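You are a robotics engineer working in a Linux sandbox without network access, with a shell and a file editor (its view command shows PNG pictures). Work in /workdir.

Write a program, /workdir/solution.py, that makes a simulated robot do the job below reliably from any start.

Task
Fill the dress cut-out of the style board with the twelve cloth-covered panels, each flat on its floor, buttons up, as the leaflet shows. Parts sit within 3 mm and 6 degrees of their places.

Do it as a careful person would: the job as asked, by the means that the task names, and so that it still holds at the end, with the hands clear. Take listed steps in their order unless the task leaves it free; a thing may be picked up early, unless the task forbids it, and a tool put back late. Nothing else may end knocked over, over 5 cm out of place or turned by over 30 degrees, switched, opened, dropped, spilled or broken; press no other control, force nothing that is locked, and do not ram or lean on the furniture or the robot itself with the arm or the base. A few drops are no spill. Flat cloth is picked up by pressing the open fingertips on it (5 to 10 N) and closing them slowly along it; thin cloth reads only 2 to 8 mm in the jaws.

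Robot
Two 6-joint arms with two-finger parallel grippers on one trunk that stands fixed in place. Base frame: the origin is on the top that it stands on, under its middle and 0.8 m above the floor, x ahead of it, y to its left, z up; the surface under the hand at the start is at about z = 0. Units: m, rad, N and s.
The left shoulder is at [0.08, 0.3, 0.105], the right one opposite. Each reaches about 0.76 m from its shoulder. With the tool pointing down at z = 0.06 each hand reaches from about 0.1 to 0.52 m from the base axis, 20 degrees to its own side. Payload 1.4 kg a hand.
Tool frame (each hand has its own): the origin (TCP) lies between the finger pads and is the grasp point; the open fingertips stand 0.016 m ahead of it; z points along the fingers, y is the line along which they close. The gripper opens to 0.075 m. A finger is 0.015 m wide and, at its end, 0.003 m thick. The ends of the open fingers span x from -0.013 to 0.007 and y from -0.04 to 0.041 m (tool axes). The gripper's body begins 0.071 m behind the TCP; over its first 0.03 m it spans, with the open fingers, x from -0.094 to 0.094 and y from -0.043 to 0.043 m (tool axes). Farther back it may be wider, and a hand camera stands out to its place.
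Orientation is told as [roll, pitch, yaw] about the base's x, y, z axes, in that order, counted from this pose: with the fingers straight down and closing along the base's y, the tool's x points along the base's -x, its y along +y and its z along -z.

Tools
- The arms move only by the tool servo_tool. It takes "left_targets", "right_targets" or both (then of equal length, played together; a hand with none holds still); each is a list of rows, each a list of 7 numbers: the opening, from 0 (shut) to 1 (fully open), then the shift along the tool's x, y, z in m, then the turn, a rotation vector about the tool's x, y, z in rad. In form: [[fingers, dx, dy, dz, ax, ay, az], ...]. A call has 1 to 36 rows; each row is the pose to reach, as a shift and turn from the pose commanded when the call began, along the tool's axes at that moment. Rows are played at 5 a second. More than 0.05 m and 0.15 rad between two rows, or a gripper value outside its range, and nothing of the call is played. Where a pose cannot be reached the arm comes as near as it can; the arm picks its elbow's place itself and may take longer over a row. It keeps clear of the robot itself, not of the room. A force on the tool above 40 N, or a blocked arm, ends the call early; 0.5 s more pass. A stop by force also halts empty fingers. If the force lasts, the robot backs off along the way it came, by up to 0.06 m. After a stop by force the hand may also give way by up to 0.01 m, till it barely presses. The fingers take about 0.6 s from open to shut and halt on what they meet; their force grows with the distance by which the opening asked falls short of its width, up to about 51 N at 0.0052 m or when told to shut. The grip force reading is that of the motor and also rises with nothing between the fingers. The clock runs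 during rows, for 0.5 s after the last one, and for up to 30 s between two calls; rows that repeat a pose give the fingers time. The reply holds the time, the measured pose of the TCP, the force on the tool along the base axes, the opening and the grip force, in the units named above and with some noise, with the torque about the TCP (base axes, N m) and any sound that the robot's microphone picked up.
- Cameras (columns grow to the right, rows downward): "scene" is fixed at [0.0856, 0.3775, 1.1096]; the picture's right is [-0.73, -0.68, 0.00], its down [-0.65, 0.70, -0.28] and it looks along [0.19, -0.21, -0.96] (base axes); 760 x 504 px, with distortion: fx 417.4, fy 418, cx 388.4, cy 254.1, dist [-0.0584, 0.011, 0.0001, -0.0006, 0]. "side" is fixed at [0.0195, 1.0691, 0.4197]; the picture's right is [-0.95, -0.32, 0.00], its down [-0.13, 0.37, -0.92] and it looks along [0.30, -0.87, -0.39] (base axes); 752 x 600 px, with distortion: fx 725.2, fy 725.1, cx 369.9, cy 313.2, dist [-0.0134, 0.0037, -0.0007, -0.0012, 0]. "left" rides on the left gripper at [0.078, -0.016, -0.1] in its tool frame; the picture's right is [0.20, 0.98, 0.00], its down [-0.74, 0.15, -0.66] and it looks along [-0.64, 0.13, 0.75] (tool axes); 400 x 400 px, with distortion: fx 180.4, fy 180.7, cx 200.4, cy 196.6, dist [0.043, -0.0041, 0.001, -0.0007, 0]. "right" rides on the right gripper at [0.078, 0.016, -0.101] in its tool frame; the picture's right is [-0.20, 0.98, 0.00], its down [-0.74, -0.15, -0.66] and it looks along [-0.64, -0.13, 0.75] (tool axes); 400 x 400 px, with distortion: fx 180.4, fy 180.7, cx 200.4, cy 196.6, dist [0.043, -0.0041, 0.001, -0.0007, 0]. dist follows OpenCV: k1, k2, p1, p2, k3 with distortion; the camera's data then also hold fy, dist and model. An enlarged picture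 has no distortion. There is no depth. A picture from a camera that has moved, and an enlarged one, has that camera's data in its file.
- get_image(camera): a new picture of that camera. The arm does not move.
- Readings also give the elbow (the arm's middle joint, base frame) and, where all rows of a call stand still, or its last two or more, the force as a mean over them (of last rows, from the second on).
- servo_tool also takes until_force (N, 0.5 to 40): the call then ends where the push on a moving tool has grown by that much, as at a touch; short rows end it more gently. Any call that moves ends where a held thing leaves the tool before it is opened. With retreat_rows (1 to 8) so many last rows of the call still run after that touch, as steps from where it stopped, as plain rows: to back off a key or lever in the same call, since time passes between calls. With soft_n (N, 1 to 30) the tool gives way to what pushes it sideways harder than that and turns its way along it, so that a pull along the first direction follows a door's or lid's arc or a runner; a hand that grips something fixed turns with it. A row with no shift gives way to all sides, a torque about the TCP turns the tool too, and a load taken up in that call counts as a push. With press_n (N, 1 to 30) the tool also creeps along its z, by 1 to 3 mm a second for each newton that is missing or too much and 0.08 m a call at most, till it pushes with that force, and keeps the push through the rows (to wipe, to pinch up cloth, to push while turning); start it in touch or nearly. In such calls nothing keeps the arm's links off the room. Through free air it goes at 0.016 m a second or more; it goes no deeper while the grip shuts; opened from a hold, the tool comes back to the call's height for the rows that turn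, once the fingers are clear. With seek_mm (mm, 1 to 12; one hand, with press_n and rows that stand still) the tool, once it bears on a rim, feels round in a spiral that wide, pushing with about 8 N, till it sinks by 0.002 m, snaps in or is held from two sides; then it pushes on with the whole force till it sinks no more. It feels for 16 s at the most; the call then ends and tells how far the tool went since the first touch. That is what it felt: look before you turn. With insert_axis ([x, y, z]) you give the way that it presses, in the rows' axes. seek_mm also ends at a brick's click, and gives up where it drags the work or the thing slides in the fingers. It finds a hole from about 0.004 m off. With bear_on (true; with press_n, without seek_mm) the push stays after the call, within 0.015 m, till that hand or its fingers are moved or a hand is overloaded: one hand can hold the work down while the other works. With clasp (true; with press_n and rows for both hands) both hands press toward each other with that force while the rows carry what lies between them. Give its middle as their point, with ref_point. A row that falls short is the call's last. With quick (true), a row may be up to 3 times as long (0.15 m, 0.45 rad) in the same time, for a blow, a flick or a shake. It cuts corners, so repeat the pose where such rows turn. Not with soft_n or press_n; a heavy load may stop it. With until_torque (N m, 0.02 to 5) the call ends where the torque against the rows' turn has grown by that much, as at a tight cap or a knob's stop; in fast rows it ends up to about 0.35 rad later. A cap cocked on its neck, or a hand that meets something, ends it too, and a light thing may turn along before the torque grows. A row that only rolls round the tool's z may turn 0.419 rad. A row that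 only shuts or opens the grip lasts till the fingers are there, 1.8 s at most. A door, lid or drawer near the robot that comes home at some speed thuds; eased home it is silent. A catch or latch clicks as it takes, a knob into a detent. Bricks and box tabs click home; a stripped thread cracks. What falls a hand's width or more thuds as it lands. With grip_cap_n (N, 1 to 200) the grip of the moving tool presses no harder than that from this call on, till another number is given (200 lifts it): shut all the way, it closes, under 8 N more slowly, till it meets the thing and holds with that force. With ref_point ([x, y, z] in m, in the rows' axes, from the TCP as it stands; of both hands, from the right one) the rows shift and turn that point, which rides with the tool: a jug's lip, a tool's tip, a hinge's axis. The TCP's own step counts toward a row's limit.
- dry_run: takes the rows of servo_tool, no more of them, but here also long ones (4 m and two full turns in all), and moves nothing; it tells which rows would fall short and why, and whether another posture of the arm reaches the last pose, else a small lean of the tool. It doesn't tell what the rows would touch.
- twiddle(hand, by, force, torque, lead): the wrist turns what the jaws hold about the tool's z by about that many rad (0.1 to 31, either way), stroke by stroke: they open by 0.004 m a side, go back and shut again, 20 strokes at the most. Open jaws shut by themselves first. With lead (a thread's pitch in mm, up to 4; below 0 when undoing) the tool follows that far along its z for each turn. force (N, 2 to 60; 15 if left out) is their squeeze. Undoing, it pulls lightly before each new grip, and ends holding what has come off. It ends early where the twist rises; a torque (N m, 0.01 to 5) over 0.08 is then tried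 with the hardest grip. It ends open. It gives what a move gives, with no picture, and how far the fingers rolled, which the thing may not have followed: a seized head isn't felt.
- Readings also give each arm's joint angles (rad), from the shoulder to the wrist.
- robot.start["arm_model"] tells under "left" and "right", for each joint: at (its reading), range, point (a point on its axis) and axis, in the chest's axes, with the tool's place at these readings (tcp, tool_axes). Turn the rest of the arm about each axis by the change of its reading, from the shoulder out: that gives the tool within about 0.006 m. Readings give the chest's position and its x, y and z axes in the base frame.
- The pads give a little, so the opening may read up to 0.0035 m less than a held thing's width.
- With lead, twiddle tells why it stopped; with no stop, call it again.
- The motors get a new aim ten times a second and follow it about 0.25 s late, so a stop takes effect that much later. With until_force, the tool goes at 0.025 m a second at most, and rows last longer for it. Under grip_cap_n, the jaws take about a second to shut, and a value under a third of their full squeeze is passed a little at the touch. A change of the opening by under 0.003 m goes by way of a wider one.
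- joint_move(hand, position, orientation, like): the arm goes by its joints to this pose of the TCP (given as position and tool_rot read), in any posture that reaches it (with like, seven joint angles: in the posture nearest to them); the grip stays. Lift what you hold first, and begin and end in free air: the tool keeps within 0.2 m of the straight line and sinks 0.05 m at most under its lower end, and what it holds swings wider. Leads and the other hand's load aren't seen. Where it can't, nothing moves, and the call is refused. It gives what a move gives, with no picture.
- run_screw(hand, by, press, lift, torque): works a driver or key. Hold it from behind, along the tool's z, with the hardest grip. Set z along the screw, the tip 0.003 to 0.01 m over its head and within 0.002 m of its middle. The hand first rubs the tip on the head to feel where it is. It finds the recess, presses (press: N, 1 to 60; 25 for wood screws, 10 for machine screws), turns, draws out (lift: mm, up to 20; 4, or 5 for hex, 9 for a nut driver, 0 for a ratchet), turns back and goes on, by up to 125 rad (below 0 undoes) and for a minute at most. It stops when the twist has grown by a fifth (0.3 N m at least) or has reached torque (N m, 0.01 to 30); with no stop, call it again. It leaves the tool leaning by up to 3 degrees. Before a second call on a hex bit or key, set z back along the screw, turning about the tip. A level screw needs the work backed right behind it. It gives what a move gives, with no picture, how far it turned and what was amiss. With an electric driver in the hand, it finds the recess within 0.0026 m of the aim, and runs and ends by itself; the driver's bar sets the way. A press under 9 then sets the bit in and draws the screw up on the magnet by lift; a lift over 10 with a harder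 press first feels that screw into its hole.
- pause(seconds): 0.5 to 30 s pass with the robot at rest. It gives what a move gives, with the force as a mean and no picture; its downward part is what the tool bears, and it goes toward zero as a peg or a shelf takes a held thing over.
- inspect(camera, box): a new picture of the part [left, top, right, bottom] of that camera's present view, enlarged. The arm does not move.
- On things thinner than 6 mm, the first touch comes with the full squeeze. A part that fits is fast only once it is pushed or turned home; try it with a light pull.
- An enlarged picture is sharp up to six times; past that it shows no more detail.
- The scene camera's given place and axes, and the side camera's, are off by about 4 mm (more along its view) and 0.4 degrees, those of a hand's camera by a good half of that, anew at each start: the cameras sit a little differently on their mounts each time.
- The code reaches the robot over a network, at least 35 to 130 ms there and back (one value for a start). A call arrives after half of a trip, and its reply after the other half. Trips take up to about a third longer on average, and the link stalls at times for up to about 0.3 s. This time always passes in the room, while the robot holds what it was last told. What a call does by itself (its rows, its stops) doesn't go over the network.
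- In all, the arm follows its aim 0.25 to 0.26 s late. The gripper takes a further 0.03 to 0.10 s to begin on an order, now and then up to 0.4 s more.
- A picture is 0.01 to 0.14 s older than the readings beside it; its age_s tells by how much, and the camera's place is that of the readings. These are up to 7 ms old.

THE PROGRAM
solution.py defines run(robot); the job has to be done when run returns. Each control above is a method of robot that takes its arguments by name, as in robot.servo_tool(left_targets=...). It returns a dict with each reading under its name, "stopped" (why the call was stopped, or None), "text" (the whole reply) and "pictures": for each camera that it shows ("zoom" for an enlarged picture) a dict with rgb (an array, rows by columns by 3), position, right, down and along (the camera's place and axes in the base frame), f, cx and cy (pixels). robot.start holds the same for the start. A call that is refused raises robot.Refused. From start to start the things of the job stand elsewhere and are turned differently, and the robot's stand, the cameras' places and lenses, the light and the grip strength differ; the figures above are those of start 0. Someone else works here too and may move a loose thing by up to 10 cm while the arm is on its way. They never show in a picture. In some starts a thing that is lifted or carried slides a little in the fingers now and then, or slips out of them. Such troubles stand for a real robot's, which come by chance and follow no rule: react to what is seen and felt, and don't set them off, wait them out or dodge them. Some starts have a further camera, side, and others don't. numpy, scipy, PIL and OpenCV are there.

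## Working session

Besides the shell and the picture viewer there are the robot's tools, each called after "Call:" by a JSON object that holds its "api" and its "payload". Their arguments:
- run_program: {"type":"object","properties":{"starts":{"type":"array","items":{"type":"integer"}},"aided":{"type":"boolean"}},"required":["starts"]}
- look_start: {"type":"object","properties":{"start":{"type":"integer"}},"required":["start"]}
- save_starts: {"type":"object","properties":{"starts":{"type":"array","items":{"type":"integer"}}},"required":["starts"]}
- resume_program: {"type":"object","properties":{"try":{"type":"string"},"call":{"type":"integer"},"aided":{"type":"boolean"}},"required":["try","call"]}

Start 0 reads:
t: 0.0
left_position: [0.3986, 0.297, 0.1311]
left_tool_rot: [-0.007, -0.002, 0.01]
left_force: [-1.6, -0.2, -0.4]
left_moment: [-0.02, 0.0, 0.01]
left_grip_width: 0.075
left_finger_force: 0.0
left_joint angles: [0.003, 0.435, 0.0, 1.269, 1.436, 1.564, 0.014]
left_elbow: [0.1909, 0.2991, 0.345]
right_position: [0.3991, -0.2967, 0.1306]
right_tool_rot: [0.009, -0.007, -0.01]
right_force: [-1.4, 0.0, 0.2]
right_moment: [-0.01, 0.0, 0.03]
right_grip_width: 0.075
right_finger_force: 0.0
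right_joint angles: [0.003, 0.433, 0.0, 1.272, 1.429, 1.562, 0.014]
right_elbow: [0.191, -0.2999, 0.3449]
chest position: [0.0002, 0.0002, 0.1049]
chest axes: [[1.0, 0.0, 0.0], [0.0, 1.0, 0.0], [0.0, 0.0, 1.0]]
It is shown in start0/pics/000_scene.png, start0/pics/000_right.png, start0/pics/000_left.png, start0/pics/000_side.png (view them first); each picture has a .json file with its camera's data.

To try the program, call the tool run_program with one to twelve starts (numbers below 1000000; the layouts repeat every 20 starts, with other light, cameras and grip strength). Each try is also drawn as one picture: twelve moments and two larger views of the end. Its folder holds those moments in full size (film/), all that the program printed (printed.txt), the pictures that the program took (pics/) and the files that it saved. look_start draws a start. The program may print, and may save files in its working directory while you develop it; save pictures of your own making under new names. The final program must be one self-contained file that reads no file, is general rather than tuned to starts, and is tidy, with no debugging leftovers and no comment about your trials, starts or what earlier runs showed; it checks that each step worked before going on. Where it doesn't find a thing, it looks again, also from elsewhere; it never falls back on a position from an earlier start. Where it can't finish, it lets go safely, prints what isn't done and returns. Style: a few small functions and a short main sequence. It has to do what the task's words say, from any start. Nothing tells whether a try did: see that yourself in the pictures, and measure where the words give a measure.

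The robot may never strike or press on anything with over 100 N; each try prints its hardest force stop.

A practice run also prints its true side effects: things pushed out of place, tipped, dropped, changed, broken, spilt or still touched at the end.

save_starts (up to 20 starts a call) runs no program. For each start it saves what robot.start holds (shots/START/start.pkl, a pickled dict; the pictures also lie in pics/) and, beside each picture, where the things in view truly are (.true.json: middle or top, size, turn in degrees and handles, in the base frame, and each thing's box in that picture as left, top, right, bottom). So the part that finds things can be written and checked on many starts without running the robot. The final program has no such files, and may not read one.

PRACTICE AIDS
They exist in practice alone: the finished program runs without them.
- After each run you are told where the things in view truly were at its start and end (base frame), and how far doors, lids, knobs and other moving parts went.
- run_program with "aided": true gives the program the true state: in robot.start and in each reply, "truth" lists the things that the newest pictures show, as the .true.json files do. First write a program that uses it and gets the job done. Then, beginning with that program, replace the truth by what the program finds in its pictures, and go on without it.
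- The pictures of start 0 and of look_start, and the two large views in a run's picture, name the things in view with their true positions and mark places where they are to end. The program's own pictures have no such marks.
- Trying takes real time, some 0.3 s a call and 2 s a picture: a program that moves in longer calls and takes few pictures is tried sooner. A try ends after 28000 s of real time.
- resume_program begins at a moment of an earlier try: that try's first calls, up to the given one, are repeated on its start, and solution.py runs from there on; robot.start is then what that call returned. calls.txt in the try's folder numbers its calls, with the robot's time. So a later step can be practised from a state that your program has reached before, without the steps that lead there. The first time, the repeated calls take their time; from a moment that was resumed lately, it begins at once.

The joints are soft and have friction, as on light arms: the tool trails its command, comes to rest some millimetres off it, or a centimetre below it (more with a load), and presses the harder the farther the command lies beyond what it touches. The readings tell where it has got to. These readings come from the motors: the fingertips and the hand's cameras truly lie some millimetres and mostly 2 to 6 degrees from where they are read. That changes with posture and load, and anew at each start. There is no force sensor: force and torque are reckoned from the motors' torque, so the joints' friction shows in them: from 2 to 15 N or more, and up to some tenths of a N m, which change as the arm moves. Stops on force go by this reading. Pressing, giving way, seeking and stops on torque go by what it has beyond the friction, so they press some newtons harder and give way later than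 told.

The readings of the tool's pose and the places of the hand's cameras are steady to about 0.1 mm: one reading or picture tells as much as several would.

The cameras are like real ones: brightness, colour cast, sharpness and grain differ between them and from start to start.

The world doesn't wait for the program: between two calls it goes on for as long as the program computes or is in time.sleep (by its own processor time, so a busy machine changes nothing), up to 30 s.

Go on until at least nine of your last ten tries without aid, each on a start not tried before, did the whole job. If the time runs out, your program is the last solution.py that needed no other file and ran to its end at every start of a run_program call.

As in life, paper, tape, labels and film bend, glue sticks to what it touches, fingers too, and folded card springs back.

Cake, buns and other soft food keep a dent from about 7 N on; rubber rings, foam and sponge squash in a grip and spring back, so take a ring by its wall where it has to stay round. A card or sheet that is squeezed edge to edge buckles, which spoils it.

```bash
cd /workdir; ls -laR . | head -50; cat start0/pics/*.json; nproc; free -g; python3 -c "import cv2, scipy, numpy; print(cv2.__version__, scipy.__version__, numpy.__version__)"; python3 --version
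```

```text
.:
total 16
drwxr-xr-x  4 agent agent 4096 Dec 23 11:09 .
drwxr-xr-x 22 root  root  4096 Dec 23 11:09 ..
drwxr-xr-x  2 agent agent 4096 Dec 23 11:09 pics
drwxr-xr-x  3 agent agent 4096 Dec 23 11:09 start0

./pics:
total 8
drwxr-xr-x 2 agent agent 4096 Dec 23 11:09 .
drwxr-xr-x 4 agent agent 4096 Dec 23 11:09 ..

./start0:
total 12
drwxr-xr-x 3 agent agent 4096 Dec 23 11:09 .
drwxr-xr-x 4 agent agent 4096 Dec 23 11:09 ..
drwxr-xr-x 2 agent agent 4096 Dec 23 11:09 pics

./start0/pics:
total 1724
drwxr-xr-x 2 agent agent   4096 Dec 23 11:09 .
drwxr-xr-x 3 agent agent   4096 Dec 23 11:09 ..
-rw-r--r-- 1 agent agent    275 Jan  1  1970 000_left.json
-rw-r--r-- 1 agent agent 234135 Jan  1  1970 000_left.png
-rw-r--r-- 1 agent agent    275 Jan  1  1970 000_right.json
-rw-r--r-- 1 agent agent 225238 Jan  1  1970 000_right.png
-rw-r--r-- 1 agent agent    276 Jan  1  1970 000_scene.json
-rw-r--r-- 1 agent agent 654631 Jan  1  1970 000_scene.png
-rw-r--r-- 1 agent agent    278 Jan  1  1970 000_side.json
-rw-r--r-- 1 agent agent 620864 Jan  1  1970 000_side.png
{"position": [0.3201, 0.2798, 0.2309], "right": [-0.2126, 0.9771, -0.0071], "down": [0.7361, 0.1649, 0.6565], "along": [0.6427, 0.1343, -0.7543], "f": 180.4, "cx": 200.4, "cy": 196.6, "fy": 180.7, "dist": [0.043, -0.0041, 0.001, -0.0007, 0], "model": "radial", "age_s": 0.04}{"position": [0.3202, -0.2807, 0.2308], "right": [0.2131, 0.977, 0.0101], "down": [0.7335, -0.1668, 0.659], "along": [0.6455, -0.1331, -0.7521], "f": 180.4, "cx": 200.4, "cy": 196.6, "fy": 180.7, "dist": [0.043, -0.0041, 0.001, -0.0007, 0], "model": "radial", "age_s": 0.043}{"position": [0.0856, 0.3775, 1.1096], "right": [-0.7345, -0.6786, 0.0], "down": [-0.6508, 0.7044, -0.2835], "along": [0.1924, -0.2082, -0.959], "f": 417.4, "cx": 388.4, "cy":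 254.1, "fy": 418.0, "dist": [-0.0584, 0.011, 0.0001, -0.0006, 0], "model": "radial", "age_s": 0.033}{"position": [0.0195, 1.0691, 0.4197], "right": [-0.9459, -0.3245, 0.0], "down": [-0.1273, 0.371, -0.9199], "along": [0.2985, -0.8701, -0.3923], "f": 725.2, "cx": 369.9, "cy": 313.2, "fy": 725.1, "dist": [-0.0134, 0.0037, -0.0007, -0.0012, 0], "model": "radial", "age_s": 0.027}2
               total        used        free      shared  buff/cache   available
Mem:               3           0           3           0           0           3
Swap:              0           0           0
4.12.0 1.16.1 2.3.5
Python 3.13.15
```

View /workdir/start0/pics/000_scene.png

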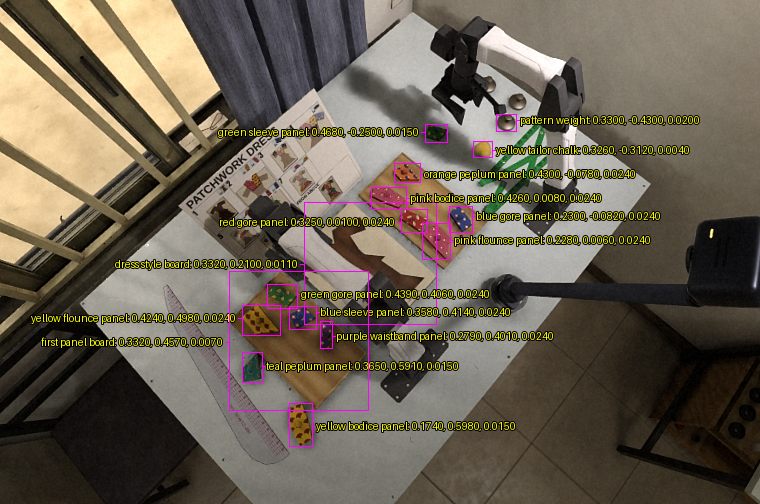

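View /workdir/start0/pics/000_side.png

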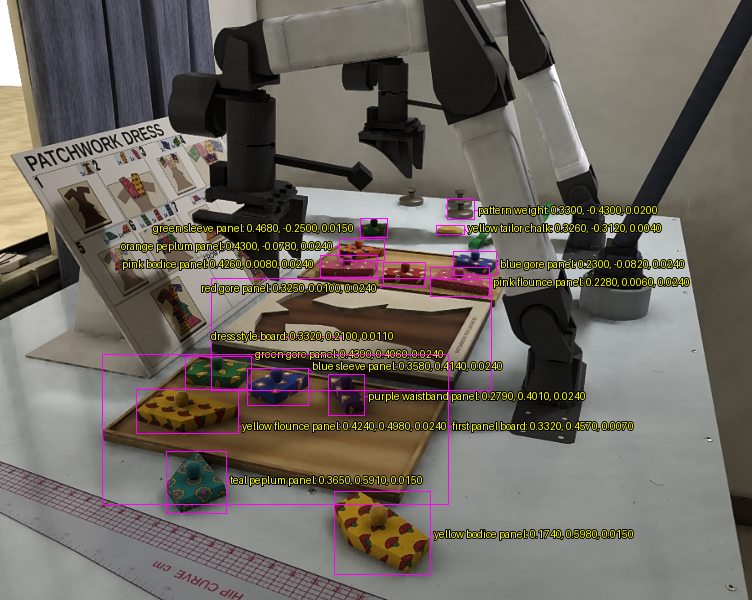

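View /workdir/start0/pics/000_left.png

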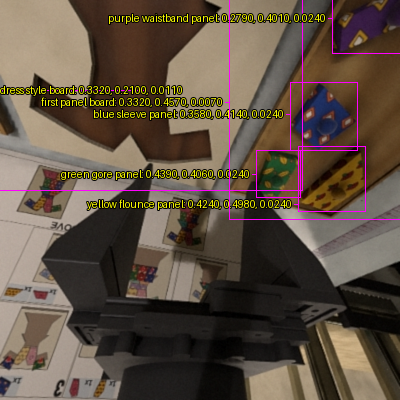

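View /workdir/start0/pics/000_right.png

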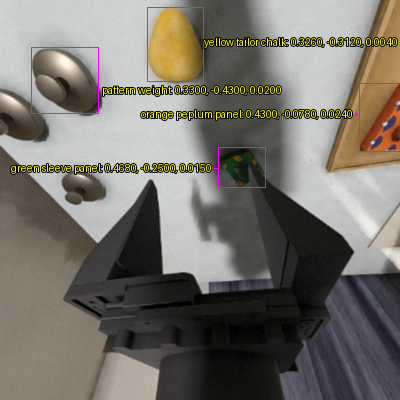

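Call:
{"api": "save_starts", "payload": {"starts": [0,1,2,3,4,5,6,7,8,9,10,11,12,13,14,15,16,17,18,19]}}

```text
shots/0: start.pkl, pics/000_scene.true.json, pics/000_right.true.json, pics/000_left.true.json, pics/000_side.true.json
shots/1: start.pkl, pics/000_scene.true.json, pics/000_right.true.json, pics/000_left.true.json, pics/000_side.true.json
shots/2: start.pkl, pics/000_scene.true.json, pics/000_right.true.json, pics/000_left.true.json, pics/000_side.true.json
shots/3: start.pkl, pics/000_scene.true.json, pics/000_right.true.json, pics/000_left.true.json, pics/000_side.true.json
shots/4: start.pkl, pics/000_scene.true.json, pics/000_right.true.json, pics/000_left.true.json, pics/000_side.true.json
shots/5: start.pkl, pics/000_scene.true.json, pics/000_right.true.json, pics/000_left.true.json, pics/000_side.true.json
shots/6: start.pkl, pics/000_scene.true.json, pics/000_right.true.json, pics/000_left.true.json, pics/000_side.true.json
shots/7: start.pkl, pics/000_scene.true.json, pics/000_right.true.json, pics/000_left.true.json, pics/000_side.true.json
shots/8: start.pkl, pics/000_scene.true.json, pics/000_right.true.json, pics/000_left.true.json, pics/000_side.true.json
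shots/9: start.pkl, pics/000_scene.true.json, pics/000_right.true.json, pics/000_left.true.json, pics/000_side.true.json
shots/10: start.pkl, pics/000_scene.true.json, pics/000_right.true.json, pics/000_left.true.json, pics/000_side.true.json
shots/11: start.pkl, pics/000_scene.true.json, pics/000_right.true.json, pics/000_left.true.json, pics/000_side.true.json
shots/12: start.pkl, pics/000_scene.true.json, pics/000_right.true.json, pics/000_left.true.json, pics/000_side.true.json
shots/13: start.pkl, pics/000_scene.true.json, pics/000_right.true.json, pics/000_left.true.json, pics/000_side.true.json
shots/14: start.pkl, pics/000_scene.true.json, pics/000_right.true.json, pics/000_left.true.json, pics/000_side.true.json
shots/15: start.pkl, pics/000_scene.true.json, pics/000_right.true.json, pics/000_left.true.json, pics/000_side.true.json
shots/16: start.pkl, pics/000_scene.true.json, pics/000_right.true.json, pics/000_left.true.json, pics/000_side.true.json
shots/17: start.pkl, pics/000_scene.true.json, pics/000_right.true.json, pics/000_left.true.json, pics/000_side.true.json
shots/18: start.pkl, pics/000_scene.true.json, pics/000_right.true.json, pics/000_left.true.json, pics/000_side.true.json
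shots/19: start.pkl, pics/000_scene.true.json, pics/000_right.true.json, pics/000_left.true.json, pics/000_side.true.json
```

Call:
{"api": "look_start", "payload": {"start": 1}}

```text
t: 0.0
left_position: [0.3994, 0.2968, 0.1302]
left_tool_rot: [-0.007, -0.007, 0.009]
left_force: [-1.2, -0.5, -0.3]
left_moment: [-0.01, 0.01, 0.02]
left_grip_width: 0.075
left_finger_force: 0.2
left_joint angles: [0.003, 0.433, 0.0, 1.274, 1.428, 1.564, 0.014]
left_elbow: [0.191, 0.299, 0.3451]
right_position: [0.3996, -0.2966, 0.1309]
right_tool_rot: [0.008, -0.007, -0.009]
right_force: [-1.1, 0.2, -0.7]
right_moment: [-0.01, -0.03, -0.01]
right_grip_width: 0.075
right_finger_force: 0.1
right_joint angles: [0.003, 0.435, 0.0, 1.271, 1.429, 1.562, 0.012]
right_elbow: [0.191, -0.2988, 0.345]
chest position: [0.0002, -0.0, 0.105]
chest axes: [[1.0, 0.0, 0.0], [0.0, 1.0, 0.0], [0.0, 0.0, 1.0]]
pictures: runs/002_start1/pics/000_scene.png, runs/002_start1/pics/000_right.png, runs/002_start1/pics/000_left.png, runs/002_start1/pics/000_side.png
```

```bash
cd /workdir; ls shots/0/pics; cat shots/0/pics/000_scene.true.json; echo; python3 -c "
import pickle
d=pickle.load(open('shots/0/start.pkl','rb'))
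for k,v in d.items():
    if k=='pictures':
        for c,p in v.items(): print(c,{a:(b if a!='rgb' else b.shape) for a,b in p.items()})
    else: print(k,repr(v))
"
```

```text
000_left.json
000_left.png
000_left.true.json
000_right.json
000_right.png
000_right.true.json
000_scene.json
000_scene.png
000_scene.true.json
000_side.json
000_side.png
000_side.true.json
{"time_s": 0.0, "things": [{"name": "dress style board", "centre": [0.332, 0.21, 0.011], "size": [0.244, 0.324, 0.021], "yaw": -90.0, "tilt": 0, "foot_top_z": [0.0, 0.021], "box": [304, 202, 436, 324]}, {"name": "pink bodice panel", "centre": [0.426, 0.008, 0.024], "size": [0.051, 0.092, 0.03], "yaw": -84.0, "tilt": 0, "foot_top_z": [0.009, 0.039], "box": [371, 187, 406, 209]}, {"name": "yellow bodice panel", "centre": [0.174, 0.598, 0.015], "size": [0.051, 0.092, 0.03], "yaw": -106.0, "tilt": 0, "foot_top_z": [0.0, 0.03], "box": [289, 403, 312, 446]}, {"name": "green sleeve panel", "centre": [0.468, -0.25, 0.015], "size": [0.058, 0.061, 0.03], "yaw": -177.0, "tilt": 0, "foot_top_z": [0.0, 0.03], "box": [425, 124, 447, 142]}, {"name": "blue sleeve panel", "centre": [0.358, 0.414, 0.024], "size": [0.058, 0.061, 0.03], "yaw": 96.0, "tilt": 0, "foot_top_z": [0.009, 0.039], "box": [289, 306, 316, 329]}, {"name": "purple waistband panel", "centre": [0.279, 0.401, 0.024], "size": [0.067, 0.021, 0.03], "yaw": -51.0, "tilt": 0, "foot_top_z": [0.009, 0.039], "box": [320, 321, 332, 348]}, {"name": "orange peplum panel", "centre": [0.43, -0.078, 0.024], "size": [0.066, 0.044, 0.03], "yaw": -10.0, "tilt": 0, "foot_top_z": [0.009, 0.039], "box": [394, 163, 420, 182]}, {"name": "teal peplum panel", "centre": [0.365, 0.591, 0.015], "size": [0.066, 0.044, 0.03], "yaw": -37.0, "tilt": 0, "foot_top_z": [0.0, 0.03], "box": [242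, 352, 262, 382]}, {"name": "blue gore panel", "centre": [0.23, -0.082, 0.024], "size": [0.043, 0.065, 0.03], "yaw": -100.0, "tilt": 0, "foot_top_z": [0.009, 0.039], "box": [449, 206, 472, 232]}, {"name": "red gore panel", "centre": [0.325, 0.01, 0.024], "size": [0.041, 0.065, 0.03], "yaw": -78.0, "tilt": 0, "foot_top_z": [0.009, 0.039], "box": [401, 209, 427, 232]}, {"name": "green gore panel", "centre": [0.439, 0.406, 0.024], "size": [0.043, 0.065, 0.03], "yaw": -85.0, "tilt": 0, "foot_top_z": [0.009, 0.039], "box": [267, 284, 297, 308]}, {"name": "yellow flounce panel", "centre": [0.424, 0.498, 0.024], "size": [0.095, 0.051, 0.03], "yaw": -5.0, "tilt": 0, "foot_top_z": [0.009, 0.039], "box": [242, 305, 280, 335]}, {"name": "pink flounce panel", "centre": [0.228, 0.006, 0.024], "size": [0.095, 0.051, 0.03], "yaw": 174.0, "tilt": 0, "foot_top_z": [0.009, 0.039], "box": [422, 223, 450, 259]}, {"name": "yellow tailor chalk", "centre": [0.326, -0.312, 0.004], "size": [0.053, 0.055, 0.008], "yaw": -70.0, "tilt": 0, "foot_top_z": [0.0, 0.008], "box": [473, 141, 492, 157]}, {"name": "pattern weight", "centre": [0.33, -0.43, 0.02], "size": [0.056, 0.056, 0.039], "yaw": -90.0, "tilt": 0, "foot_top_z": [0.0, 0.039], "box": [496, 114, 516, 131]}, {"name": "first panel board", "centre": [0.332, 0.457, 0.007], "size": [0.19, 0.325, 0.013], "yaw": -90.0, "tilt": 0, "foot_top_z": [0.0, 0.013], "box": [229, 271, 368, 410]}]}
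stopped None
text 't: 0.0\nleft_position: [0.3986, 0.297, 0.1311]\nleft_tool_rot: [-0.007, -0.002, 0.01]\nleft_force: [-1.6, -0.2, -0.4]\nleft_moment: [-0.02, 0.0, 0.01]\nleft_grip_width: 0.075\nleft_finger_force: 0.0\nleft_joint angles: [0.003, 0.435, 0.0, 1.269, 1.436, 1.564, 0.014]\nleft_elbow: [0.1909, 0.2991, 0.345]\nright_position: [0.3991, -0.2967, 0.1306]\nright_tool_rot: [0.009, -0.007, -0.01]\nright_force: [-1.4, 0.0, 0.2]\nright_moment: [-0.01, 0.0, 0.03]\nright_grip_width: 0.075\nright_finger_force: 0.0\nright_joint angles: [0.003, 0.433, 0.0, 1.272, 1.429, 1.562, 0.014]\nright_elbow: [0.191, -0.2999, 0.3449]\nchest position: [0.0002, 0.0002, 0.1049]\nchest axes: [[1.0, 0.0, 0.0], [0.0, 1.0, 0.0], [0.0, 0.0, 1.0]]'
t 0.0
left_position [0.3986, 0.297, 0.1311]
left_tool_rot [-0.007, -0.002, 0.01]
left_force [-1.6, -0.2, -0.4]
left_moment [-0.02, 0.0, 0.01]
left_grip_width 0.075
left_finger_force 0.0
left_joint angles [0.003, 0.435, 0.0, 1.269, 1.436, 1.564, 0.014]
left_elbow [0.1909, 0.2991, 0.345]
right_position [0.3991, -0.2967, 0.1306]
right_tool_rot [0.009, -0.007, -0.01]
right_force [-1.4, 0.0, 0.2]
right_moment [-0.01, 0.0, 0.03]
right_grip_width 0.075
right_finger_force 0.0
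right_joint angles [0.003, 0.433, 0.0, 1.272, 1.429, 1.562, 0.014]
right_elbow [0.191, -0.2999, 0.3449]
chest position [0.0002, 0.0002, 0.1049]
chest axes [[1.0, 0.0, 0.0], [0.0, 1.0, 0.0], [0.0, 0.0, 1.0]]
scene {'position': array([0.0856, 0.3775, 1.1096]), 'right': array([-0.7345, -0.6786,  0.    ]), 'down': array([-0.6508,  0.7044, -0.2835]), 'along': array([ 0.1924, -0.2082, -0.959 ]), 'f': 417.4, 'cx': 388.4, 'cy': 254.1, 'fy': 418.0, 'dist': array([-0.0584,  0.011 ,  0.0001, -0.0006,  0.    ]), 'model': 'radial', 'age_s': 0.033, 'rgb': (504, 760, 3)}
right {'position': array([ 0.3202, -0.2807,  0.2308]), 'right': array([0.2131, 0.977 , 0.0101]), 'down': array([ 0.7335, -0.1668,  0.659 ]), 'along': array([ 0.6455, -0.1331, -0.7521]), 'f': 180.4, 'cx': 200.4, 'cy': 196.6, 'fy': 180.7, 'dist': array([ 0.043 , -0.0041,  0.001 , -0.0007,  0.    ]), 'model': 'radial', 'age_s': 0.043, 'rgb': (400, 400, 3)}
left {'position': array([0.3201, 0.2798, 0.2309]), 'right': array([-0.2126,  0.9771, -0.0071]), 'down': array([0.7361, 0.1649, 0.6565]), 'along': array([ 0.6427,  0.1343, -0.7543]), 'f': 180.4, 'cx': 200.4, 'cy': 196.6, 'fy': 180.7, 'dist': array([ 0.043 , -0.0041,  0.001 , -0.0007,  0.    ]), 'model': 'radial', 'age_s': 0.04, 'rgb': (400, 400, 3)}
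side {'position': array([0.0195, 1.0691, 0.4197]), 'right': array([-0.9459, -0.3245,  0.    ]), 'down': array([-0.1273,  0.371 , -0.9199]), 'along': array([ 0.2985, -0.8701, -0.3923]), 'f': 725.2, 'cx': 369.9, 'cy': 313.2, 'fy': 725.1, 'dist': array([-0.0134,  0.0037, -0.0007, -0.0012,  0.    ]), 'model': 'radial', 'age_s': 0.027, 'rgb': (600, 752, 3)}
arm_model {'left': {'at': [0.00419, 0.43389, 0.0, 1.26955, 1.43571, 1.56347, 0.01414], 'range': [[-2.58309, 3.01942], [-1.53589, 2.05949], [0.0, 0.0], [0.03491, 3.05433], [-1.53589, 1.53589], [0.03491, 3.10669], [-2.05949, 2.05949]], 'point': [[0.06, 0.3, -0.0409], [0.08, 0.2999, 0.0], [0.08, 0.2999, 0.0], [0.191, 0.2994, 0.2396], [0.4418, 0.2984, 0.2667], [0.4815, 0.2983, 0.1928], [0.442, 0.2982, 0.1574]], 'axis': [[0.0, 0.0, -1.0], [0.0041, 1.0, 0.0], [0.0, 0.0, 0.0], [0.0041, 1.0, 0.0], [0.0041, 1.0, 0.0], [1.0, -0.0041, 0.0026], [-0.0026, 0.0074, 1.0]], 'slides': [False, False, False, False, False, False, False], 'tcp': [0.3984, 0.2968, 0.0263], 'tool_axes': [[-0.9999, -0.01, -0.0025], [-0.0099, 0.9999, -0.0074], [0.0026, -0.0074, -1.0]]}, 'right': {'at': [0.00349, 0.43302, 0.0, 1.27287, 1.42908, 1.56207, 0.01379], 'range': [[-2.58309, 3.01942], [-1.53589, 2.05949], [0.0, 0.0], [0.03491, 3.05433], [-1.53589, 1.53589], [0.03491, 3.10669], [-2.05949, 2.05949]], 'point': [[0.06, -0.3, -0.0409], [0.08, -0.2999, 0.0], [0.08, -0.2999, 0.0], [0.1908, -0.2995, 0.2397], [0.4416, -0.2986, 0.2661], [0.4816, -0.2985, 0.1924], [0.4423, -0.2983, 0.1568]], 'axis': [[0.0, 0.0, 1.0], [-0.0035, 1.0, 0.0], [0.0, 0.0, 0.0], [-0.0035, 1.0, 0.0], [-0.0035, 1.0, 0.0], [-1.0, -0.0035, -0.0065], [0.0065, 0.0088, -0.9999]], 'slides': [False, False, False, False, False, False, False], 'tcp': [0.3992, -0.2967, 0.0255], 'tool_axes': [[-0.9999, 0.0103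, -0.0064], [0.0102, 0.9999, 0.0088], [0.0065, 0.0088, -0.9999]]}}
```

View /workdir/runs/002_start1/pics/000_scene.png

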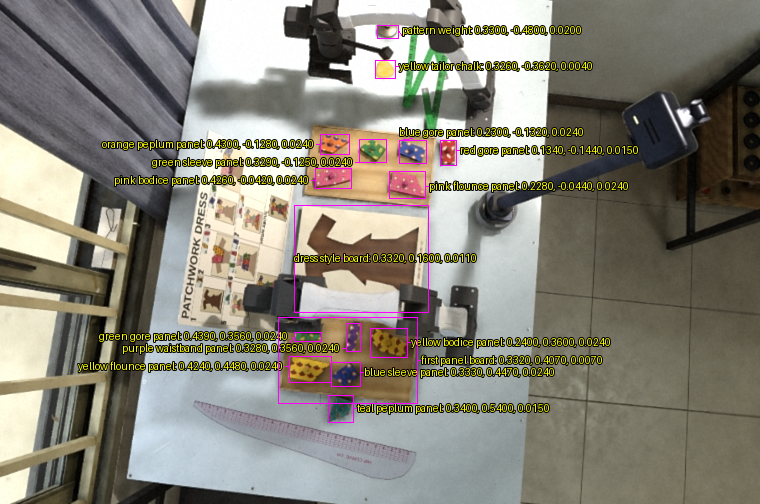

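View /workdir/runs/002_start1/pics/000_side.png

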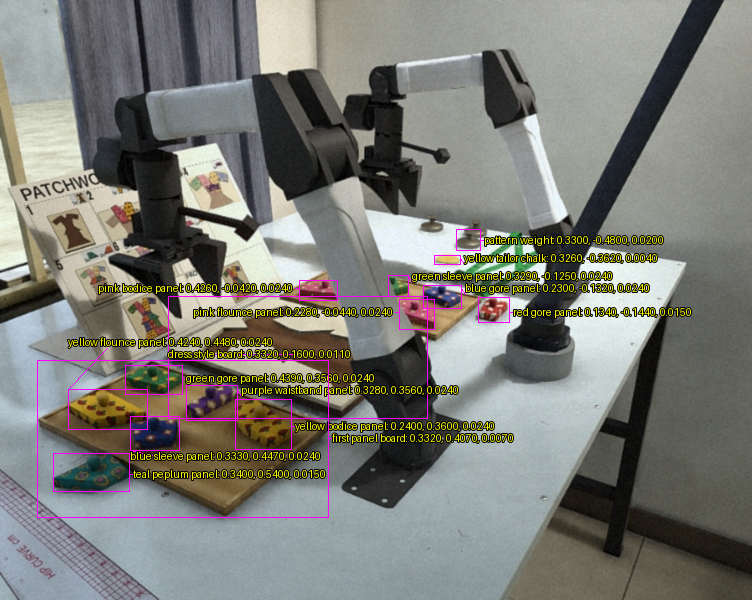

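```bash
cd /workdir; cat > tab.py <<'E'
import json,glob,pickle,numpy as np
for s in range(20):
    T={}
    for f in glob.glob(f'shots/{s}/pics/*.true.json'):
        for t in json.load(open(f))['things']: T[t['name']]=t
    d=pickle.load(open(f'shots/{s}/start.pkl','rb'))
    p=d['pictures']['scene']
    print('==',s,p['position'],p['along'],p['f'],p['rgb'].shape, d['pictures']['side']['position'] if 'side' in d['pictures'] else None, sum('panel' in n and 'board' not in n for n in T))
    print('; '.join(f"{n.replace(' panel','')} {t['centre'][0]:.3f},{t['centre'][1]:.3f},{t['foot_top_z'][0]} y{t['yaw']:.0f}"+(f" T{t['tilt']}" if t['tilt'] else '') for n,t in sorted(T.items())))
E
python3 tab.py
python3 - <<'E'
import json,glob,collections
S=collections.defaultdict(set)
for s in range(20):
    for f in glob.glob(f'/workdir/shots/{s}/pics/*.true.json'):
        for t in json.load(open(f))['things']: S[t['name']].add(tuple(t['size']))
for k,v in S.items(): print(k,v)
import cv2,numpy as np
for k in range(0,20,6):
    ims=[cv2.imread(f'/workdir/shots/{s}/pics/000_scene.png') for s in range(k,min(20,k+6))]
    ims=[cv2.resize(i,(760,504)) for i in ims]
    while len(ims)<6: ims.append(ims[0]*0)
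    cv2.imwrite(f'/workdir/pics/m{k}.png',np.vstack([np.hstack(ims[i:i+2]) for i in (0,2,4)]))
E
```

```text
== 0 [0.0856 0.3775 1.1096] [ 0.1924 -0.2082 -0.959 ] 417.4 (504, 760, 3) [0.0195 1.0691 0.4197] 12
blue gore 0.230,-0.082,0.009 y-100; blue sleeve 0.358,0.414,0.009 y96; dress style board 0.332,0.210,0.0 y-90; first board 0.332,0.457,0.0 y-90; green gore 0.439,0.406,0.009 y-85; green sleeve 0.468,-0.250,0.0 y-177; orange peplum 0.430,-0.078,0.009 y-10; pattern weight 0.330,-0.430,0.0 y-90; pink bodice 0.426,0.008,0.009 y-84; pink flounce 0.228,0.006,0.009 y174; purple waistband 0.279,0.401,0.009 y-51; red gore 0.325,0.010,0.009 y-78; teal peplum 0.365,0.591,0.0 y-37; yellow bodice 0.174,0.598,0.0 y-106; yellow flounce 0.424,0.498,0.009 y-5; yellow tailor chalk 0.326,-0.312,0.0 y-70
== 1 [0.2423 0.3656 1.446 ] [ 0.0156 -0.1531 -0.9881] 574.5 (504, 760, 3) [-0.2522  0.8953  0.484 ] 12
blue gore 0.230,-0.132,0.009 y-100; blue sleeve 0.333,0.447,0.009 y-115; dress style board 0.332,0.160,0.0 y-90; first board 0.332,0.407,0.0 y-90; green gore 0.439,0.356,0.009 y-85; green sleeve 0.329,-0.125,0.009 y-55; orange peplum 0.430,-0.128,0.009 y-10; pattern weight 0.330,-0.480,0.0 y-90; pink bodice 0.426,-0.042,0.009 y-84; pink flounce 0.228,-0.044,0.009 y174; purple waistband 0.328,0.356,0.009 y-96; red gore 0.134,-0.144,0.0 y6; teal peplum 0.340,0.540,0.0 y79; yellow bodice 0.240,0.360,0.009 y-98; yellow flounce 0.424,0.448,0.009 y-5; yellow tailor chalk 0.326,-0.362,0.0 y-70
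== 2 [0.1067 0.0183 1.0591] [ 0.2659  0.0576 -0.9623] 617.5 (504, 760, 3) [0.7165 0.9105 0.4952] 12
blue gore 0.280,-0.182,0.009 y-100; blue sleeve 0.333,0.484,0.0 y-124; dress style board 0.382,0.110,0.0 y-90; first board 0.382,0.357,0.0 y-90; green gore 0.489,0.306,0.009 y-85; green sleeve 0.379,-0.175,0.009 y-55; orange peplum 0.440,-0.310,0.0 y137; pink bodice 0.476,-0.092,0.009 y-84; pink flounce 0.278,-0.094,0.009 y174; purple waistband 0.674,0.417,0.0 y37; red gore 0.375,-0.090,0.009 y-78; second board 0.382,-0.137,0.0 y-90; teal peplum 0.276,0.396,0.009 y-165; yellow bodice 0.290,0.310,0.009 y-98; yellow flounce 0.474,0.398,0.009 y-5; yellow tailor chalk 0.376,-0.412,0.0 y-70
== 3 [0.3709 0.384  1.1139] [-0.0439 -0.2018 -0.9784] 424.8 (504, 760, 3) [-0.0048  1.0302  0.3503] 12
blue gore 0.230,-0.082,0.009 y-100; blue sleeve 0.425,0.590,0.0 y-157; dress style board 0.332,0.210,0.0 y-90; first board 0.332,0.457,0.0 y-90; green gore 0.253,0.584,0.0 y-89; green sleeve 0.402,-0.209,0.0 y-179; orange peplum 0.619,-0.173,0.0 y-126; pattern weight 0.330,-0.430,0.0 y-90; pink bodice 0.426,0.008,0.009 y-84; pink flounce 0.228,0.006,0.009 y174; purple waistband 0.238,0.527,0.009 y-10; red gore 0.322,-0.084,0.009 y-174; teal peplum 0.442,0.412,0.009 y23; yellow bodice 0.272,0.394,0.009 y93; yellow flounce 0.424,0.498,0.009 y-5; yellow tailor chalk 0.326,-0.312,0.0 y-70
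== 4 [ 0.08   -0.1025  1.0806] [ 0.216   0.1056 -0.9707] 549.6 (504, 760, 3) [-0.0698  1.2397  0.5407] 12
blue gore 0.500,-0.287,0.0 y-155; blue sleeve 0.333,0.397,0.009 y-115; dress style board 0.332,0.110,0.0 y-90; first board 0.332,0.357,0.0 y-90; green gore 0.455,0.325,0.009 y-90; green sleeve 0.288,-0.191,0.009 y-27; orange peplum 0.430,-0.178,0.009 y-10; pink bodice 0.426,-0.092,0.009 y-84; pink flounce 0.228,-0.094,0.009 y174; purple waistband 0.340,0.307,0.009 y-10; red gore 0.325,-0.090,0.009 y-78; second board 0.332,-0.137,0.0 y-90; teal peplum 0.246,0.422,0.009 y3; yellow bodice 0.240,0.310,0.009 y-98; yellow flounce 0.424,0.398,0.009 y-5; yellow tailor chalk 0.326,-0.412,0.0 y-70
== 5 [-0.143   0.3547  1.3954] [ 0.3074 -0.1387 -0.9414] 645.6 (504, 760, 3) [-0.2829 -0.4972  0.5483] 12
blue gore 0.230,-0.082,0.009 y-100; blue sleeve 0.417,0.591,0.0 y-95; dress style board 0.332,0.210,0.0 y-90; first board 0.332,0.457,0.0 y-90; green gore 0.439,0.406,0.009 y-85; green sleeve 0.404,-0.075,0.009 y6; orange peplum 0.372,-0.208,0.0 y173; pattern weight 0.330,-0.430,0.0 y-90; pink bodice 0.426,0.008,0.009 y-84; pink flounce 0.228,0.006,0.009 y174; purple waistband 0.327,0.590,0.0 y-60; red gore 0.325,0.010,0.009 y-78; teal peplum 0.203,0.590,0.0 y159; yellow bodice 0.240,0.410,0.009 y-98; yellow flounce 0.424,0.498,0.009 y-5; yellow tailor chalk 0.326,-0.312,0.0 y-70
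== 6 [0.5275 0.4042 1.4301] [-0.1319 -0.199  -0.9711] 645.6 (504, 760, 3) [0.006  0.987  0.4416] 12
blue gore 0.270,-0.133,0.009 y-100; blue sleeve 0.479,0.451,0.009 y63; dress style board 0.382,0.160,0.0 y-90; first board 0.382,0.407,0.0 y-90; green gore 0.459,0.342,0.009 y80; green sleeve 0.412,-0.136,0.009 y-82; orange peplum 0.509,-0.220,0.0 y158; pattern weight 0.380,-0.480,0.0 y-90; pink bodice 0.465,-0.042,0.009 y-84; pink flounce 0.267,-0.045,0.009 y174; purple waistband 0.183,0.460,0.0 y-36; red gore 0.365,-0.040,0.009 y-78; teal peplum 0.316,0.455,0.009 y-29; yellow bodice 0.290,0.360,0.009 y-98; yellow flounce 0.336,0.555,0.0 y-72; yellow tailor chalk 0.376,-0.362,0.0 y-70
== 7 [0.1054 0.3102 1.0749] [ 0.2851 -0.1403 -0.9482] 480.0 (504, 760, 3) [0.6329 1.0072 0.5297] 12
blue gore 0.280,-0.082,0.009 y-100; blue sleeve 0.493,0.590,0.0 y109; dress style board 0.382,0.210,0.0 y-90; first board 0.382,0.457,0.0 y-90; green gore 0.489,0.406,0.009 y-85; green sleeve 0.379,-0.075,0.009 y-55; orange peplum 0.598,-0.192,0.0 y-146; pattern weight 0.380,-0.430,0.0 y-90; pink bodice 0.476,0.008,0.009 y-84; pink flounce 0.278,0.006,0.009 y174; purple waistband 0.180,0.511,0.0 y170; red gore 0.494,-0.076,0.009 y-85; teal peplum 0.276,0.496,0.009 y-165; yellow bodice 0.290,0.410,0.009 y-98; yellow flounce 0.474,0.498,0.009 y-5; yellow tailor chalk 0.376,-0.312,0.0 y-70
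== 8 [0.3981 0.3761 1.4177] [-0.0254 -0.1957 -0.9803] 588.5 (504, 760, 3) [-0.1239  1.2428  0.3943] 12
blue gore 0.280,-0.182,0.009 y-100; blue sleeve 0.383,0.397,0.009 y-115; dress style board 0.382,0.110,0.0 y-90; first board 0.382,0.357,0.0 y-90; green gore 0.476,0.378,0.009 y138; green sleeve 0.366,-0.192,0.009 y-85; orange peplum 0.459,-0.273,0.0 y100; pink bodice 0.496,-0.162,0.009 y120; pink flounce 0.278,-0.094,0.009 y174; purple waistband 0.648,0.411,0.0 y-109; red gore 0.375,-0.090,0.009 y-78; second board 0.382,-0.137,0.0 y-90; teal peplum 0.276,0.396,0.009 y-165; yellow bodice 0.274,0.312,0.009 y71; yellow flounce 0.436,0.496,0.0 y18 T3; yellow tailor chalk 0.376,-0.412,0.0 y-70
== 9 [0.1303 0.1622 1.1052] [ 0.2306 -0.0324 -0.9725] 645.6 (504, 760, 3) [-0.2735 -0.4857  0.3349] 12
blue gore 0.270,-0.081,0.009 y-100; blue sleeve 0.383,0.497,0.009 y-115; dress style board 0.382,0.210,0.0 y-90; first board 0.382,0.457,0.0 y-90; green gore 0.489,0.406,0.009 y-85; green sleeve 0.381,-0.070,0.009 y-110; orange peplum 0.424,-0.186,0.0 y-82; pattern weight 0.380,-0.430,0.0 y-90; pink bodice 0.558,-0.219,0.0 y-61; pink flounce 0.269,0.007,0.009 y174; purple waistband 0.668,0.553,0.0 y-79; red gore 0.474,0.016,0.009 y136; teal peplum 0.264,0.417,0.009 y146; yellow bodice 0.333,0.599,0.0 y-57; yellow flounce 0.474,0.498,0.009 y-5; yellow tailor chalk 0.376,-0.312,0.0 y-70
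== 10 [0.029  0.2448 1.1303] [ 0.2955 -0.0483 -0.9541] 516.8 (504, 760, 3) [-0.7747  2.1125  0.5933] 12Traceback (most recent call last):
  File "/workdir/tab.py", line 9, in <module>
    print('; '.join(f"{n.replace(' panel','')} {t['centre'][0]:.3f},{t['centre'][1]:.3f},{t['foot_top_z'][0]} y{t['yaw']:.0f}"+(f" T{t['tilt']}" if t['tilt'] else '') for n,t in sorted(T.items())))
          ~~~~~~~~~^^^^^^^^^^^^^^^^^^^^^^^^^^^^^^^^^^^^^^^^^^^^^^^^^^^^^^^^^^^^^^^^^^^^^^^^^^^^^^^^^^^^^^^^^^^^^^^^^^^^^^^^^^^^^^^^^^^^^^^^^^^^^^^^^^^^^^^^^^^^^^^^^^^^^^^^^^^^^^^^^^^^^^^^^^^^^^^^^
  File "/workdir/tab.py", line 9, in <genexpr>
    print('; '.join(f"{n.replace(' panel','')} {t['centre'][0]:.3f},{t['centre'][1]:.3f},{t['foot_top_z'][0]} y{t['yaw']:.0f}"+(f" T{t['tilt']}" if t['tilt'] else '') for n,t in sorted(T.items())))
                                                                                          ~^^^^^^^^^^^^^^
KeyError: 'foot_top_z'
Traceback (most recent call last):
  File "<stdin>", line 5, in <module>
KeyError: 'size'
```

View /workdir/pics/m0.png

```text
The path /workdir/pics/m0.png does not exist. Please provide a valid path.
```

```bash
cd /workdir; cat > tab.py <<'E'
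import json,glob,pickle,numpy as np
for s in range(10,20):
    T={}
    for f in glob.glob(f'shots/{s}/pics/*.true.json'):
        for t in json.load(open(f))['things']:
            if 'size' in t: T[t['name']]=t
            else: print('   other',t)
    d=pickle.load(open(f'shots/{s}/start.pkl','rb'))
    p=d['pictures']['scene']
    print('==',s,p['position'],p['along'],p['f'],p['rgb'].shape, d['pictures']['side']['position'] if 'side' in d['pictures'] else None, sum('panel' in n and 'board' not in n for n in T))
    print('; '.join(f"{n.replace(' panel','')} {t['centre'][0]:.3f},{t['centre'][1]:.3f},{t['foot_top_z'][0]} y{t['yaw']:.0f}"+(f" T{t['tilt']}" if t['tilt'] else '') for n,t in sorted(T.items())))
E
python3 tab.py
python3 - <<'E'
import json,glob,collections
S=collections.defaultdict(set)
for s in range(20):
    for f in glob.glob(f'/workdir/shots/{s}/pics/*.true.json'):
        for t in json.load(open(f))['things']:
            if 'size' in t: S[t['name']].add(tuple(t['size']))
for k,v in S.items(): print(k,v)
import cv2,numpy as np
for k in range(0,20,6):
    ims=[cv2.imread(f'/workdir/shots/{s}/pics/000_scene.png') for s in range(k,min(20,k+6))]
    ims=[cv2.resize(i,(760,504)) for i in ims]
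    while len(ims)<6: ims.append(ims[0]*0)
    cv2.imwrite(f'/workdir/pics/m{k}.png',np.vstack([np.hstack(ims[i:i+2]) for i in (0,2,4)]))
E
```

```text
   other {'name': 'green tape measure', 'centre': [0.256, -0.31, 0.002], 'corners': [[0.312, -0.49, 0.01], [0.316, -0.158, 0.009], [0.224, -0.099, 0.014], [0.194, -0.493, 0.01]], 'top_z': 0.02, 'own_corners': [[0.217, -0.247, 0.0], [0.271, -0.218, 0.0], [0.253, -0.223, 0.0], [0.199, -0.253, 0.0]], 'lies_open': 0.97, 'box': [444, 302, 500, 330]}
   other {'name': 'green tape measure', 'centre': [0.256, -0.31, 0.002], 'corners': [[0.312, -0.49, 0.01], [0.316, -0.158, 0.009], [0.224, -0.099, 0.014], [0.194, -0.493, 0.01]], 'top_z': 0.02, 'own_corners': [[0.217, -0.247, 0.0], [0.271, -0.218, 0.0], [0.253, -0.223, 0.0], [0.199, -0.253, 0.0]], 'lies_open': 0.97, 'box': [526, 240, 670, 304]}
   other {'name': 'green tape measure', 'centre': [0.256, -0.31, 0.002], 'corners': [[0.312, -0.49, 0.01], [0.316, -0.158, 0.009], [0.224, -0.099, 0.014], [0.194, -0.493, 0.01]], 'top_z': 0.02, 'own_corners': [[0.217, -0.247, 0.0], [0.271, -0.218, 0.0], [0.253, -0.223, 0.0], [0.199, -0.253, 0.0]], 'lies_open': 0.97, 'box': [-9, -13, 328, 81]}
   other {'name': 'green tape measure', 'centre': [0.256, -0.31, 0.002], 'corners': [[0.312, -0.49, 0.01], [0.316, -0.158, 0.009], [0.224, -0.099, 0.014], [0.194, -0.493, 0.01]], 'top_z': 0.02, 'own_corners': [[0.217, -0.247, 0.0], [0.271, -0.218, 0.0], [0.253, -0.223, 0.0], [0.199, -0.253, 0.0]], 'lies_open': 0.97}
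== 10 [0.029  0.2448 1.1303] [ 0.2955 -0.0483 -0.9541] 516.8 (504, 760, 3) [-0.7747  2.1125  0.5933] 12
blue gore 0.274,-0.050,0.009 y117; blue sleeve 0.421,0.496,0.009 y66; dress style board 0.382,0.260,0.0 y-90; green gore 0.352,0.642,0.0 y-86; green sleeve 0.546,-0.200,0.0 y176; orange peplum 0.639,-0.063,0.0 y168; pattern weight 0.380,-0.380,0.0 y-90; pink bodice 0.381,-0.046,0.009 y-96; pink flounce 0.278,0.056,0.009 y174; purple waistband 0.183,0.538,0.0 y13; red gore 0.186,-0.042,0.0 y7; teal peplum 0.509,0.496,0.009 y83; yellow bodice 0.222,0.644,0.0 y-44; yellow flounce 0.495,0.643,0.0 y179; yellow tailor chalk 0.376,-0.262,0.0 y-70
== 11 [0.4596 0.3976 1.4286] [-0.0647 -0.1886 -0.9799] 589.0 (504, 760, 3) [-0.2071 -0.4822  0.5461] 12
blue gore 0.280,-0.132,0.009 y-100; blue sleeve 0.661,0.467,0.0 y149; dress style board 0.382,0.160,0.0 y-90; first board 0.382,0.407,0.0 y-90; green gore 0.490,0.356,0.009 y-85; green sleeve 0.379,-0.125,0.009 y-55; orange peplum 0.509,-0.240,0.0 y136; pattern weight 0.380,-0.480,0.0 y-90; pink bodice 0.506,-0.117,0.009 y10; pink flounce 0.278,-0.044,0.009 y174; purple waistband 0.180,0.340,0.0 y-14; red gore 0.375,-0.040,0.009 y-78; teal peplum 0.276,0.446,0.009 y-165; yellow bodice 0.290,0.360,0.009 y-98; yellow flounce 0.474,0.448,0.009 y-5; yellow tailor chalk 0.376,-0.362,0.0 y-70
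== 12 [0.5116 0.3477 1.0999] [-0.1272 -0.2203 -0.9671] 496.2 (504, 760, 3) [-0.2995  1.2125  0.5651] 12
blue gore 0.282,-0.084,0.009 y-175; blue sleeve 0.294,0.475,0.009 y-169; dress style board 0.332,0.210,0.0 y-90; first board 0.332,0.437,0.0 y-90; green gore 0.439,0.386,0.009 y-85; green sleeve 0.617,-0.083,0.0 y-180; orange peplum 0.528,-0.228,0.0 y-3; pattern weight 0.330,-0.430,0.0 y-90; pink bodice 0.426,0.008,0.009 y-84; pink flounce 0.228,0.006,0.009 y174; purple waistband 0.340,0.387,0.009 y-10; red gore 0.325,0.010,0.009 y-78; teal peplum 0.300,0.589,0.0 y-72; yellow bodice 0.240,0.390,0.009 y-98; yellow flounce 0.424,0.478,0.009 y-5; yellow tailor chalk 0.326,-0.312,0.0 y-70
== 13 [0.0899 0.3822 1.0886] [ 0.2145 -0.2375 -0.9474] 446.6 (504, 760, 3) [-0.3147 -0.4616  0.55  ] 12
blue gore 0.230,-0.082,0.009 y-100; blue sleeve 0.363,0.603,0.0 y92; dress style board 0.326,0.212,0.0 y-90; first board 0.332,0.457,0.0 y-90; green gore 0.419,0.394,0.009 y-90; green sleeve 0.329,-0.075,0.009 y-55; orange peplum 0.481,-0.215,0.0 y-54; pattern weight 0.330,-0.430,0.0 y-90; pink bodice 0.426,0.008,0.009 y-84; pink flounce 0.228,0.006,0.009 y174; purple waistband 0.282,0.528,0.009 y0; red gore 0.325,0.010,0.009 y-78; teal peplum 0.269,0.598,0.0 y-163; yellow bodice 0.211,0.455,0.009 y-176; yellow flounce 0.306,0.468,0.009 y168; yellow tailor chalk 0.326,-0.312,0.0 y-70
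== 14 [-0.0668  0.382   1.4175] [ 0.2884 -0.162  -0.9437] 645.6 (504, 760, 3) [-0.3398  1.27    0.383 ] 12
blue gore 0.280,-0.082,0.009 y-100; blue sleeve 0.347,0.475,0.009 y-28; dress style board 0.382,0.210,0.0 y-90; first board 0.382,0.437,0.0 y-90; green gore 0.439,0.393,0.009 y42; green sleeve 0.379,-0.075,0.009 y-55; orange peplum 0.480,-0.078,0.009 y-10; pattern weight 0.380,-0.430,0.0 y-90; pink bodice 0.404,0.020,0.009 y97; pink flounce 0.278,0.006,0.009 y174; purple waistband 0.379,0.592,0.0 y-46; red gore 0.488,-0.230,0.0 y114; teal peplum 0.201,0.586,0.0 y69; yellow bodice 0.335,0.374,0.009 y95; yellow flounce 0.474,0.478,0.009 y-5; yellow tailor chalk 0.376,-0.312,0.0 y-70
== 15 [0.0451 0.047  1.0786] [ 0.2787  0.0282 -0.96  ] 645.6 (504, 760, 3) [0.6925 0.9624 0.4614] 12
blue gore 0.230,-0.082,0.009 y-100; blue sleeve 0.333,0.497,0.009 y-115; dress style board 0.332,0.210,0.0 y-90; first board 0.332,0.457,0.0 y-90; green gore 0.439,0.406,0.009 y-85; green sleeve 0.329,-0.075,0.009 y-55; orange peplum 0.430,-0.078,0.009 y-10; pattern weight 0.330,-0.430,0.0 y-90; pink bodice 0.426,0.008,0.009 y-84; pink flounce 0.228,0.006,0.009 y174; purple waistband 0.260,0.411,0.009 y-29; red gore 0.495,-0.224,0.0 y94; teal peplum 0.127,0.424,0.0 y-166; yellow bodice 0.414,0.582,0.0 y88; yellow flounce 0.424,0.498,0.009 y-5; yellow tailor chalk 0.326,-0.312,0.0 y-70
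== 16 [-0.0729  0.2529  1.4388] [ 0.2629 -0.0743 -0.962 ] 645.6 (504, 760, 3) [0.1289 1.098  0.3351] 12
blue gore 0.130,-0.039,0.0 y4; blue sleeve 0.137,0.439,0.0 y-174; dress style board 0.332,0.210,0.0 y-90; first board 0.332,0.457,0.0 y-90; green gore 0.312,0.598,0.0 y76; green sleeve 0.245,-0.082,0.009 y-47; orange peplum 0.361,-0.214,0.0 y109; pattern weight 0.330,-0.430,0.0 y-90; pink bodice 0.439,-0.040,0.009 y101; pink flounce 0.228,0.006,0.009 y174; purple waistband 0.340,0.407,0.009 y-10; red gore 0.325,0.010,0.009 y-78; teal peplum 0.212,0.602,0.0 y-151; yellow bodice 0.240,0.410,0.009 y-98; yellow flounce 0.450,0.420,0.009 y74; yellow tailor chalk 0.326,-0.312,0.0 y-70
== 17 [0.371  0.3034 1.473 ] [ 0.0182 -0.0925 -0.9955] 614.2 (504, 760, 3) [-0.0035  0.9759  0.3362] 12
blue gore 0.280,-0.132,0.009 y-100; blue sleeve 0.684,0.463,0.0 y48; dress style board 0.382,0.160,0.0 y-90; first board 0.382,0.407,0.0 y-90; green gore 0.489,0.356,0.009 y-85; green sleeve 0.379,-0.125,0.009 y-55; orange peplum 0.501,-0.100,0.009 y-76; pattern weight 0.380,-0.480,0.0 y-90; pink bodice 0.496,-0.241,0.0 y-100; pink flounce 0.278,-0.044,0.009 y174; purple waistband 0.390,0.357,0.009 y-10; red gore 0.389,-0.026,0.009 y-106; teal peplum 0.291,0.561,0.0 y-8; yellow bodice 0.281,0.409,0.009 y48; yellow flounce 0.474,0.448,0.009 y-5; yellow tailor chalk 0.376,-0.362,0.0 y-70
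== 18 [0.0838 0.0271 1.1016] [ 0.2303 -0.0091 -0.9731] 645.6 (504, 760, 3) [0.095  0.9155 0.5541] 12
blue gore 0.208,-0.243,0.009 y-176; blue sleeve 0.333,0.347,0.009 y-115; dress style board 0.332,0.060,0.0 y-90; first board 0.332,0.307,0.0 y-90; green gore 0.440,0.256,0.009 y-85; green sleeve 0.333,-0.244,0.009 y33; orange peplum 0.480,-0.300,0.0 y-41; pink bodice 0.426,-0.142,0.009 y-84; pink flounce 0.228,-0.144,0.009 y174; purple waistband 0.141,0.234,0.0 y59; red gore 0.325,-0.140,0.009 y-78; second board 0.332,-0.187,0.0 y-90; teal peplum 0.216,0.448,0.0 y146; yellow bodice 0.240,0.260,0.009 y-98; yellow flounce 0.424,0.348,0.009 y-5; yellow tailor chalk 0.326,-0.462,0.0 y-70
== 19 [0.3408 0.4411 1.4202] [ 0.0057 -0.2276 -0.9737] 623.8 (504, 760, 3) [-0.0605  0.8748  0.4305] 12
blue gore 0.465,-0.334,0.0 y93; blue sleeve 0.383,0.397,0.009 y-115; dress style board 0.382,0.110,0.0 y-90; first board 0.382,0.357,0.0 y-90; green gore 0.464,0.498,0.0 y64; green sleeve 0.443,-0.193,0.009 y-64; orange peplum 0.603,-0.169,0.0 y-106; pink bodice 0.476,-0.092,0.009 y-84; pink flounce 0.278,-0.094,0.009 y174; purple waistband 0.390,0.307,0.009 y-10; red gore 0.375,-0.090,0.009 y-78; second board 0.382,-0.137,0.0 y-90; teal peplum 0.249,0.408,0.009 y90; yellow bodice 0.290,0.310,0.009 y-98; yellow flounce 0.474,0.398,0.009 y-5; yellow tailor chalk 0.376,-0.412,0.0 y-70
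dress style board {(0.244, 0.324, 0.021)}
pink bodice panel {(0.051, 0.092, 0.03)}
yellow bodice panel {(0.051, 0.092, 0.03)}
green sleeve panel {(0.058, 0.061, 0.03)}
blue sleeve panel {(0.058, 0.061, 0.03)}
purple waistband panel {(0.067, 0.021, 0.03)}
orange peplum panel {(0.066, 0.044, 0.03)}
teal peplum panel {(0.066, 0.044, 0.03)}
blue gore panel {(0.043, 0.065, 0.03)}
red gore panel {(0.041, 0.065, 0.03)}
green gore panel {(0.043, 0.065, 0.03)}
yellow flounce panel {(0.095, 0.051, 0.03)}
pink flounce panel {(0.095, 0.051, 0.03)}
yellow tailor chalk {(0.053, 0.055, 0.008)}
pattern weight {(0.056, 0.056, 0.039)}
first panel board {(0.19, 0.325, 0.013)}
second panel board {(0.19, 0.325, 0.013)}
```

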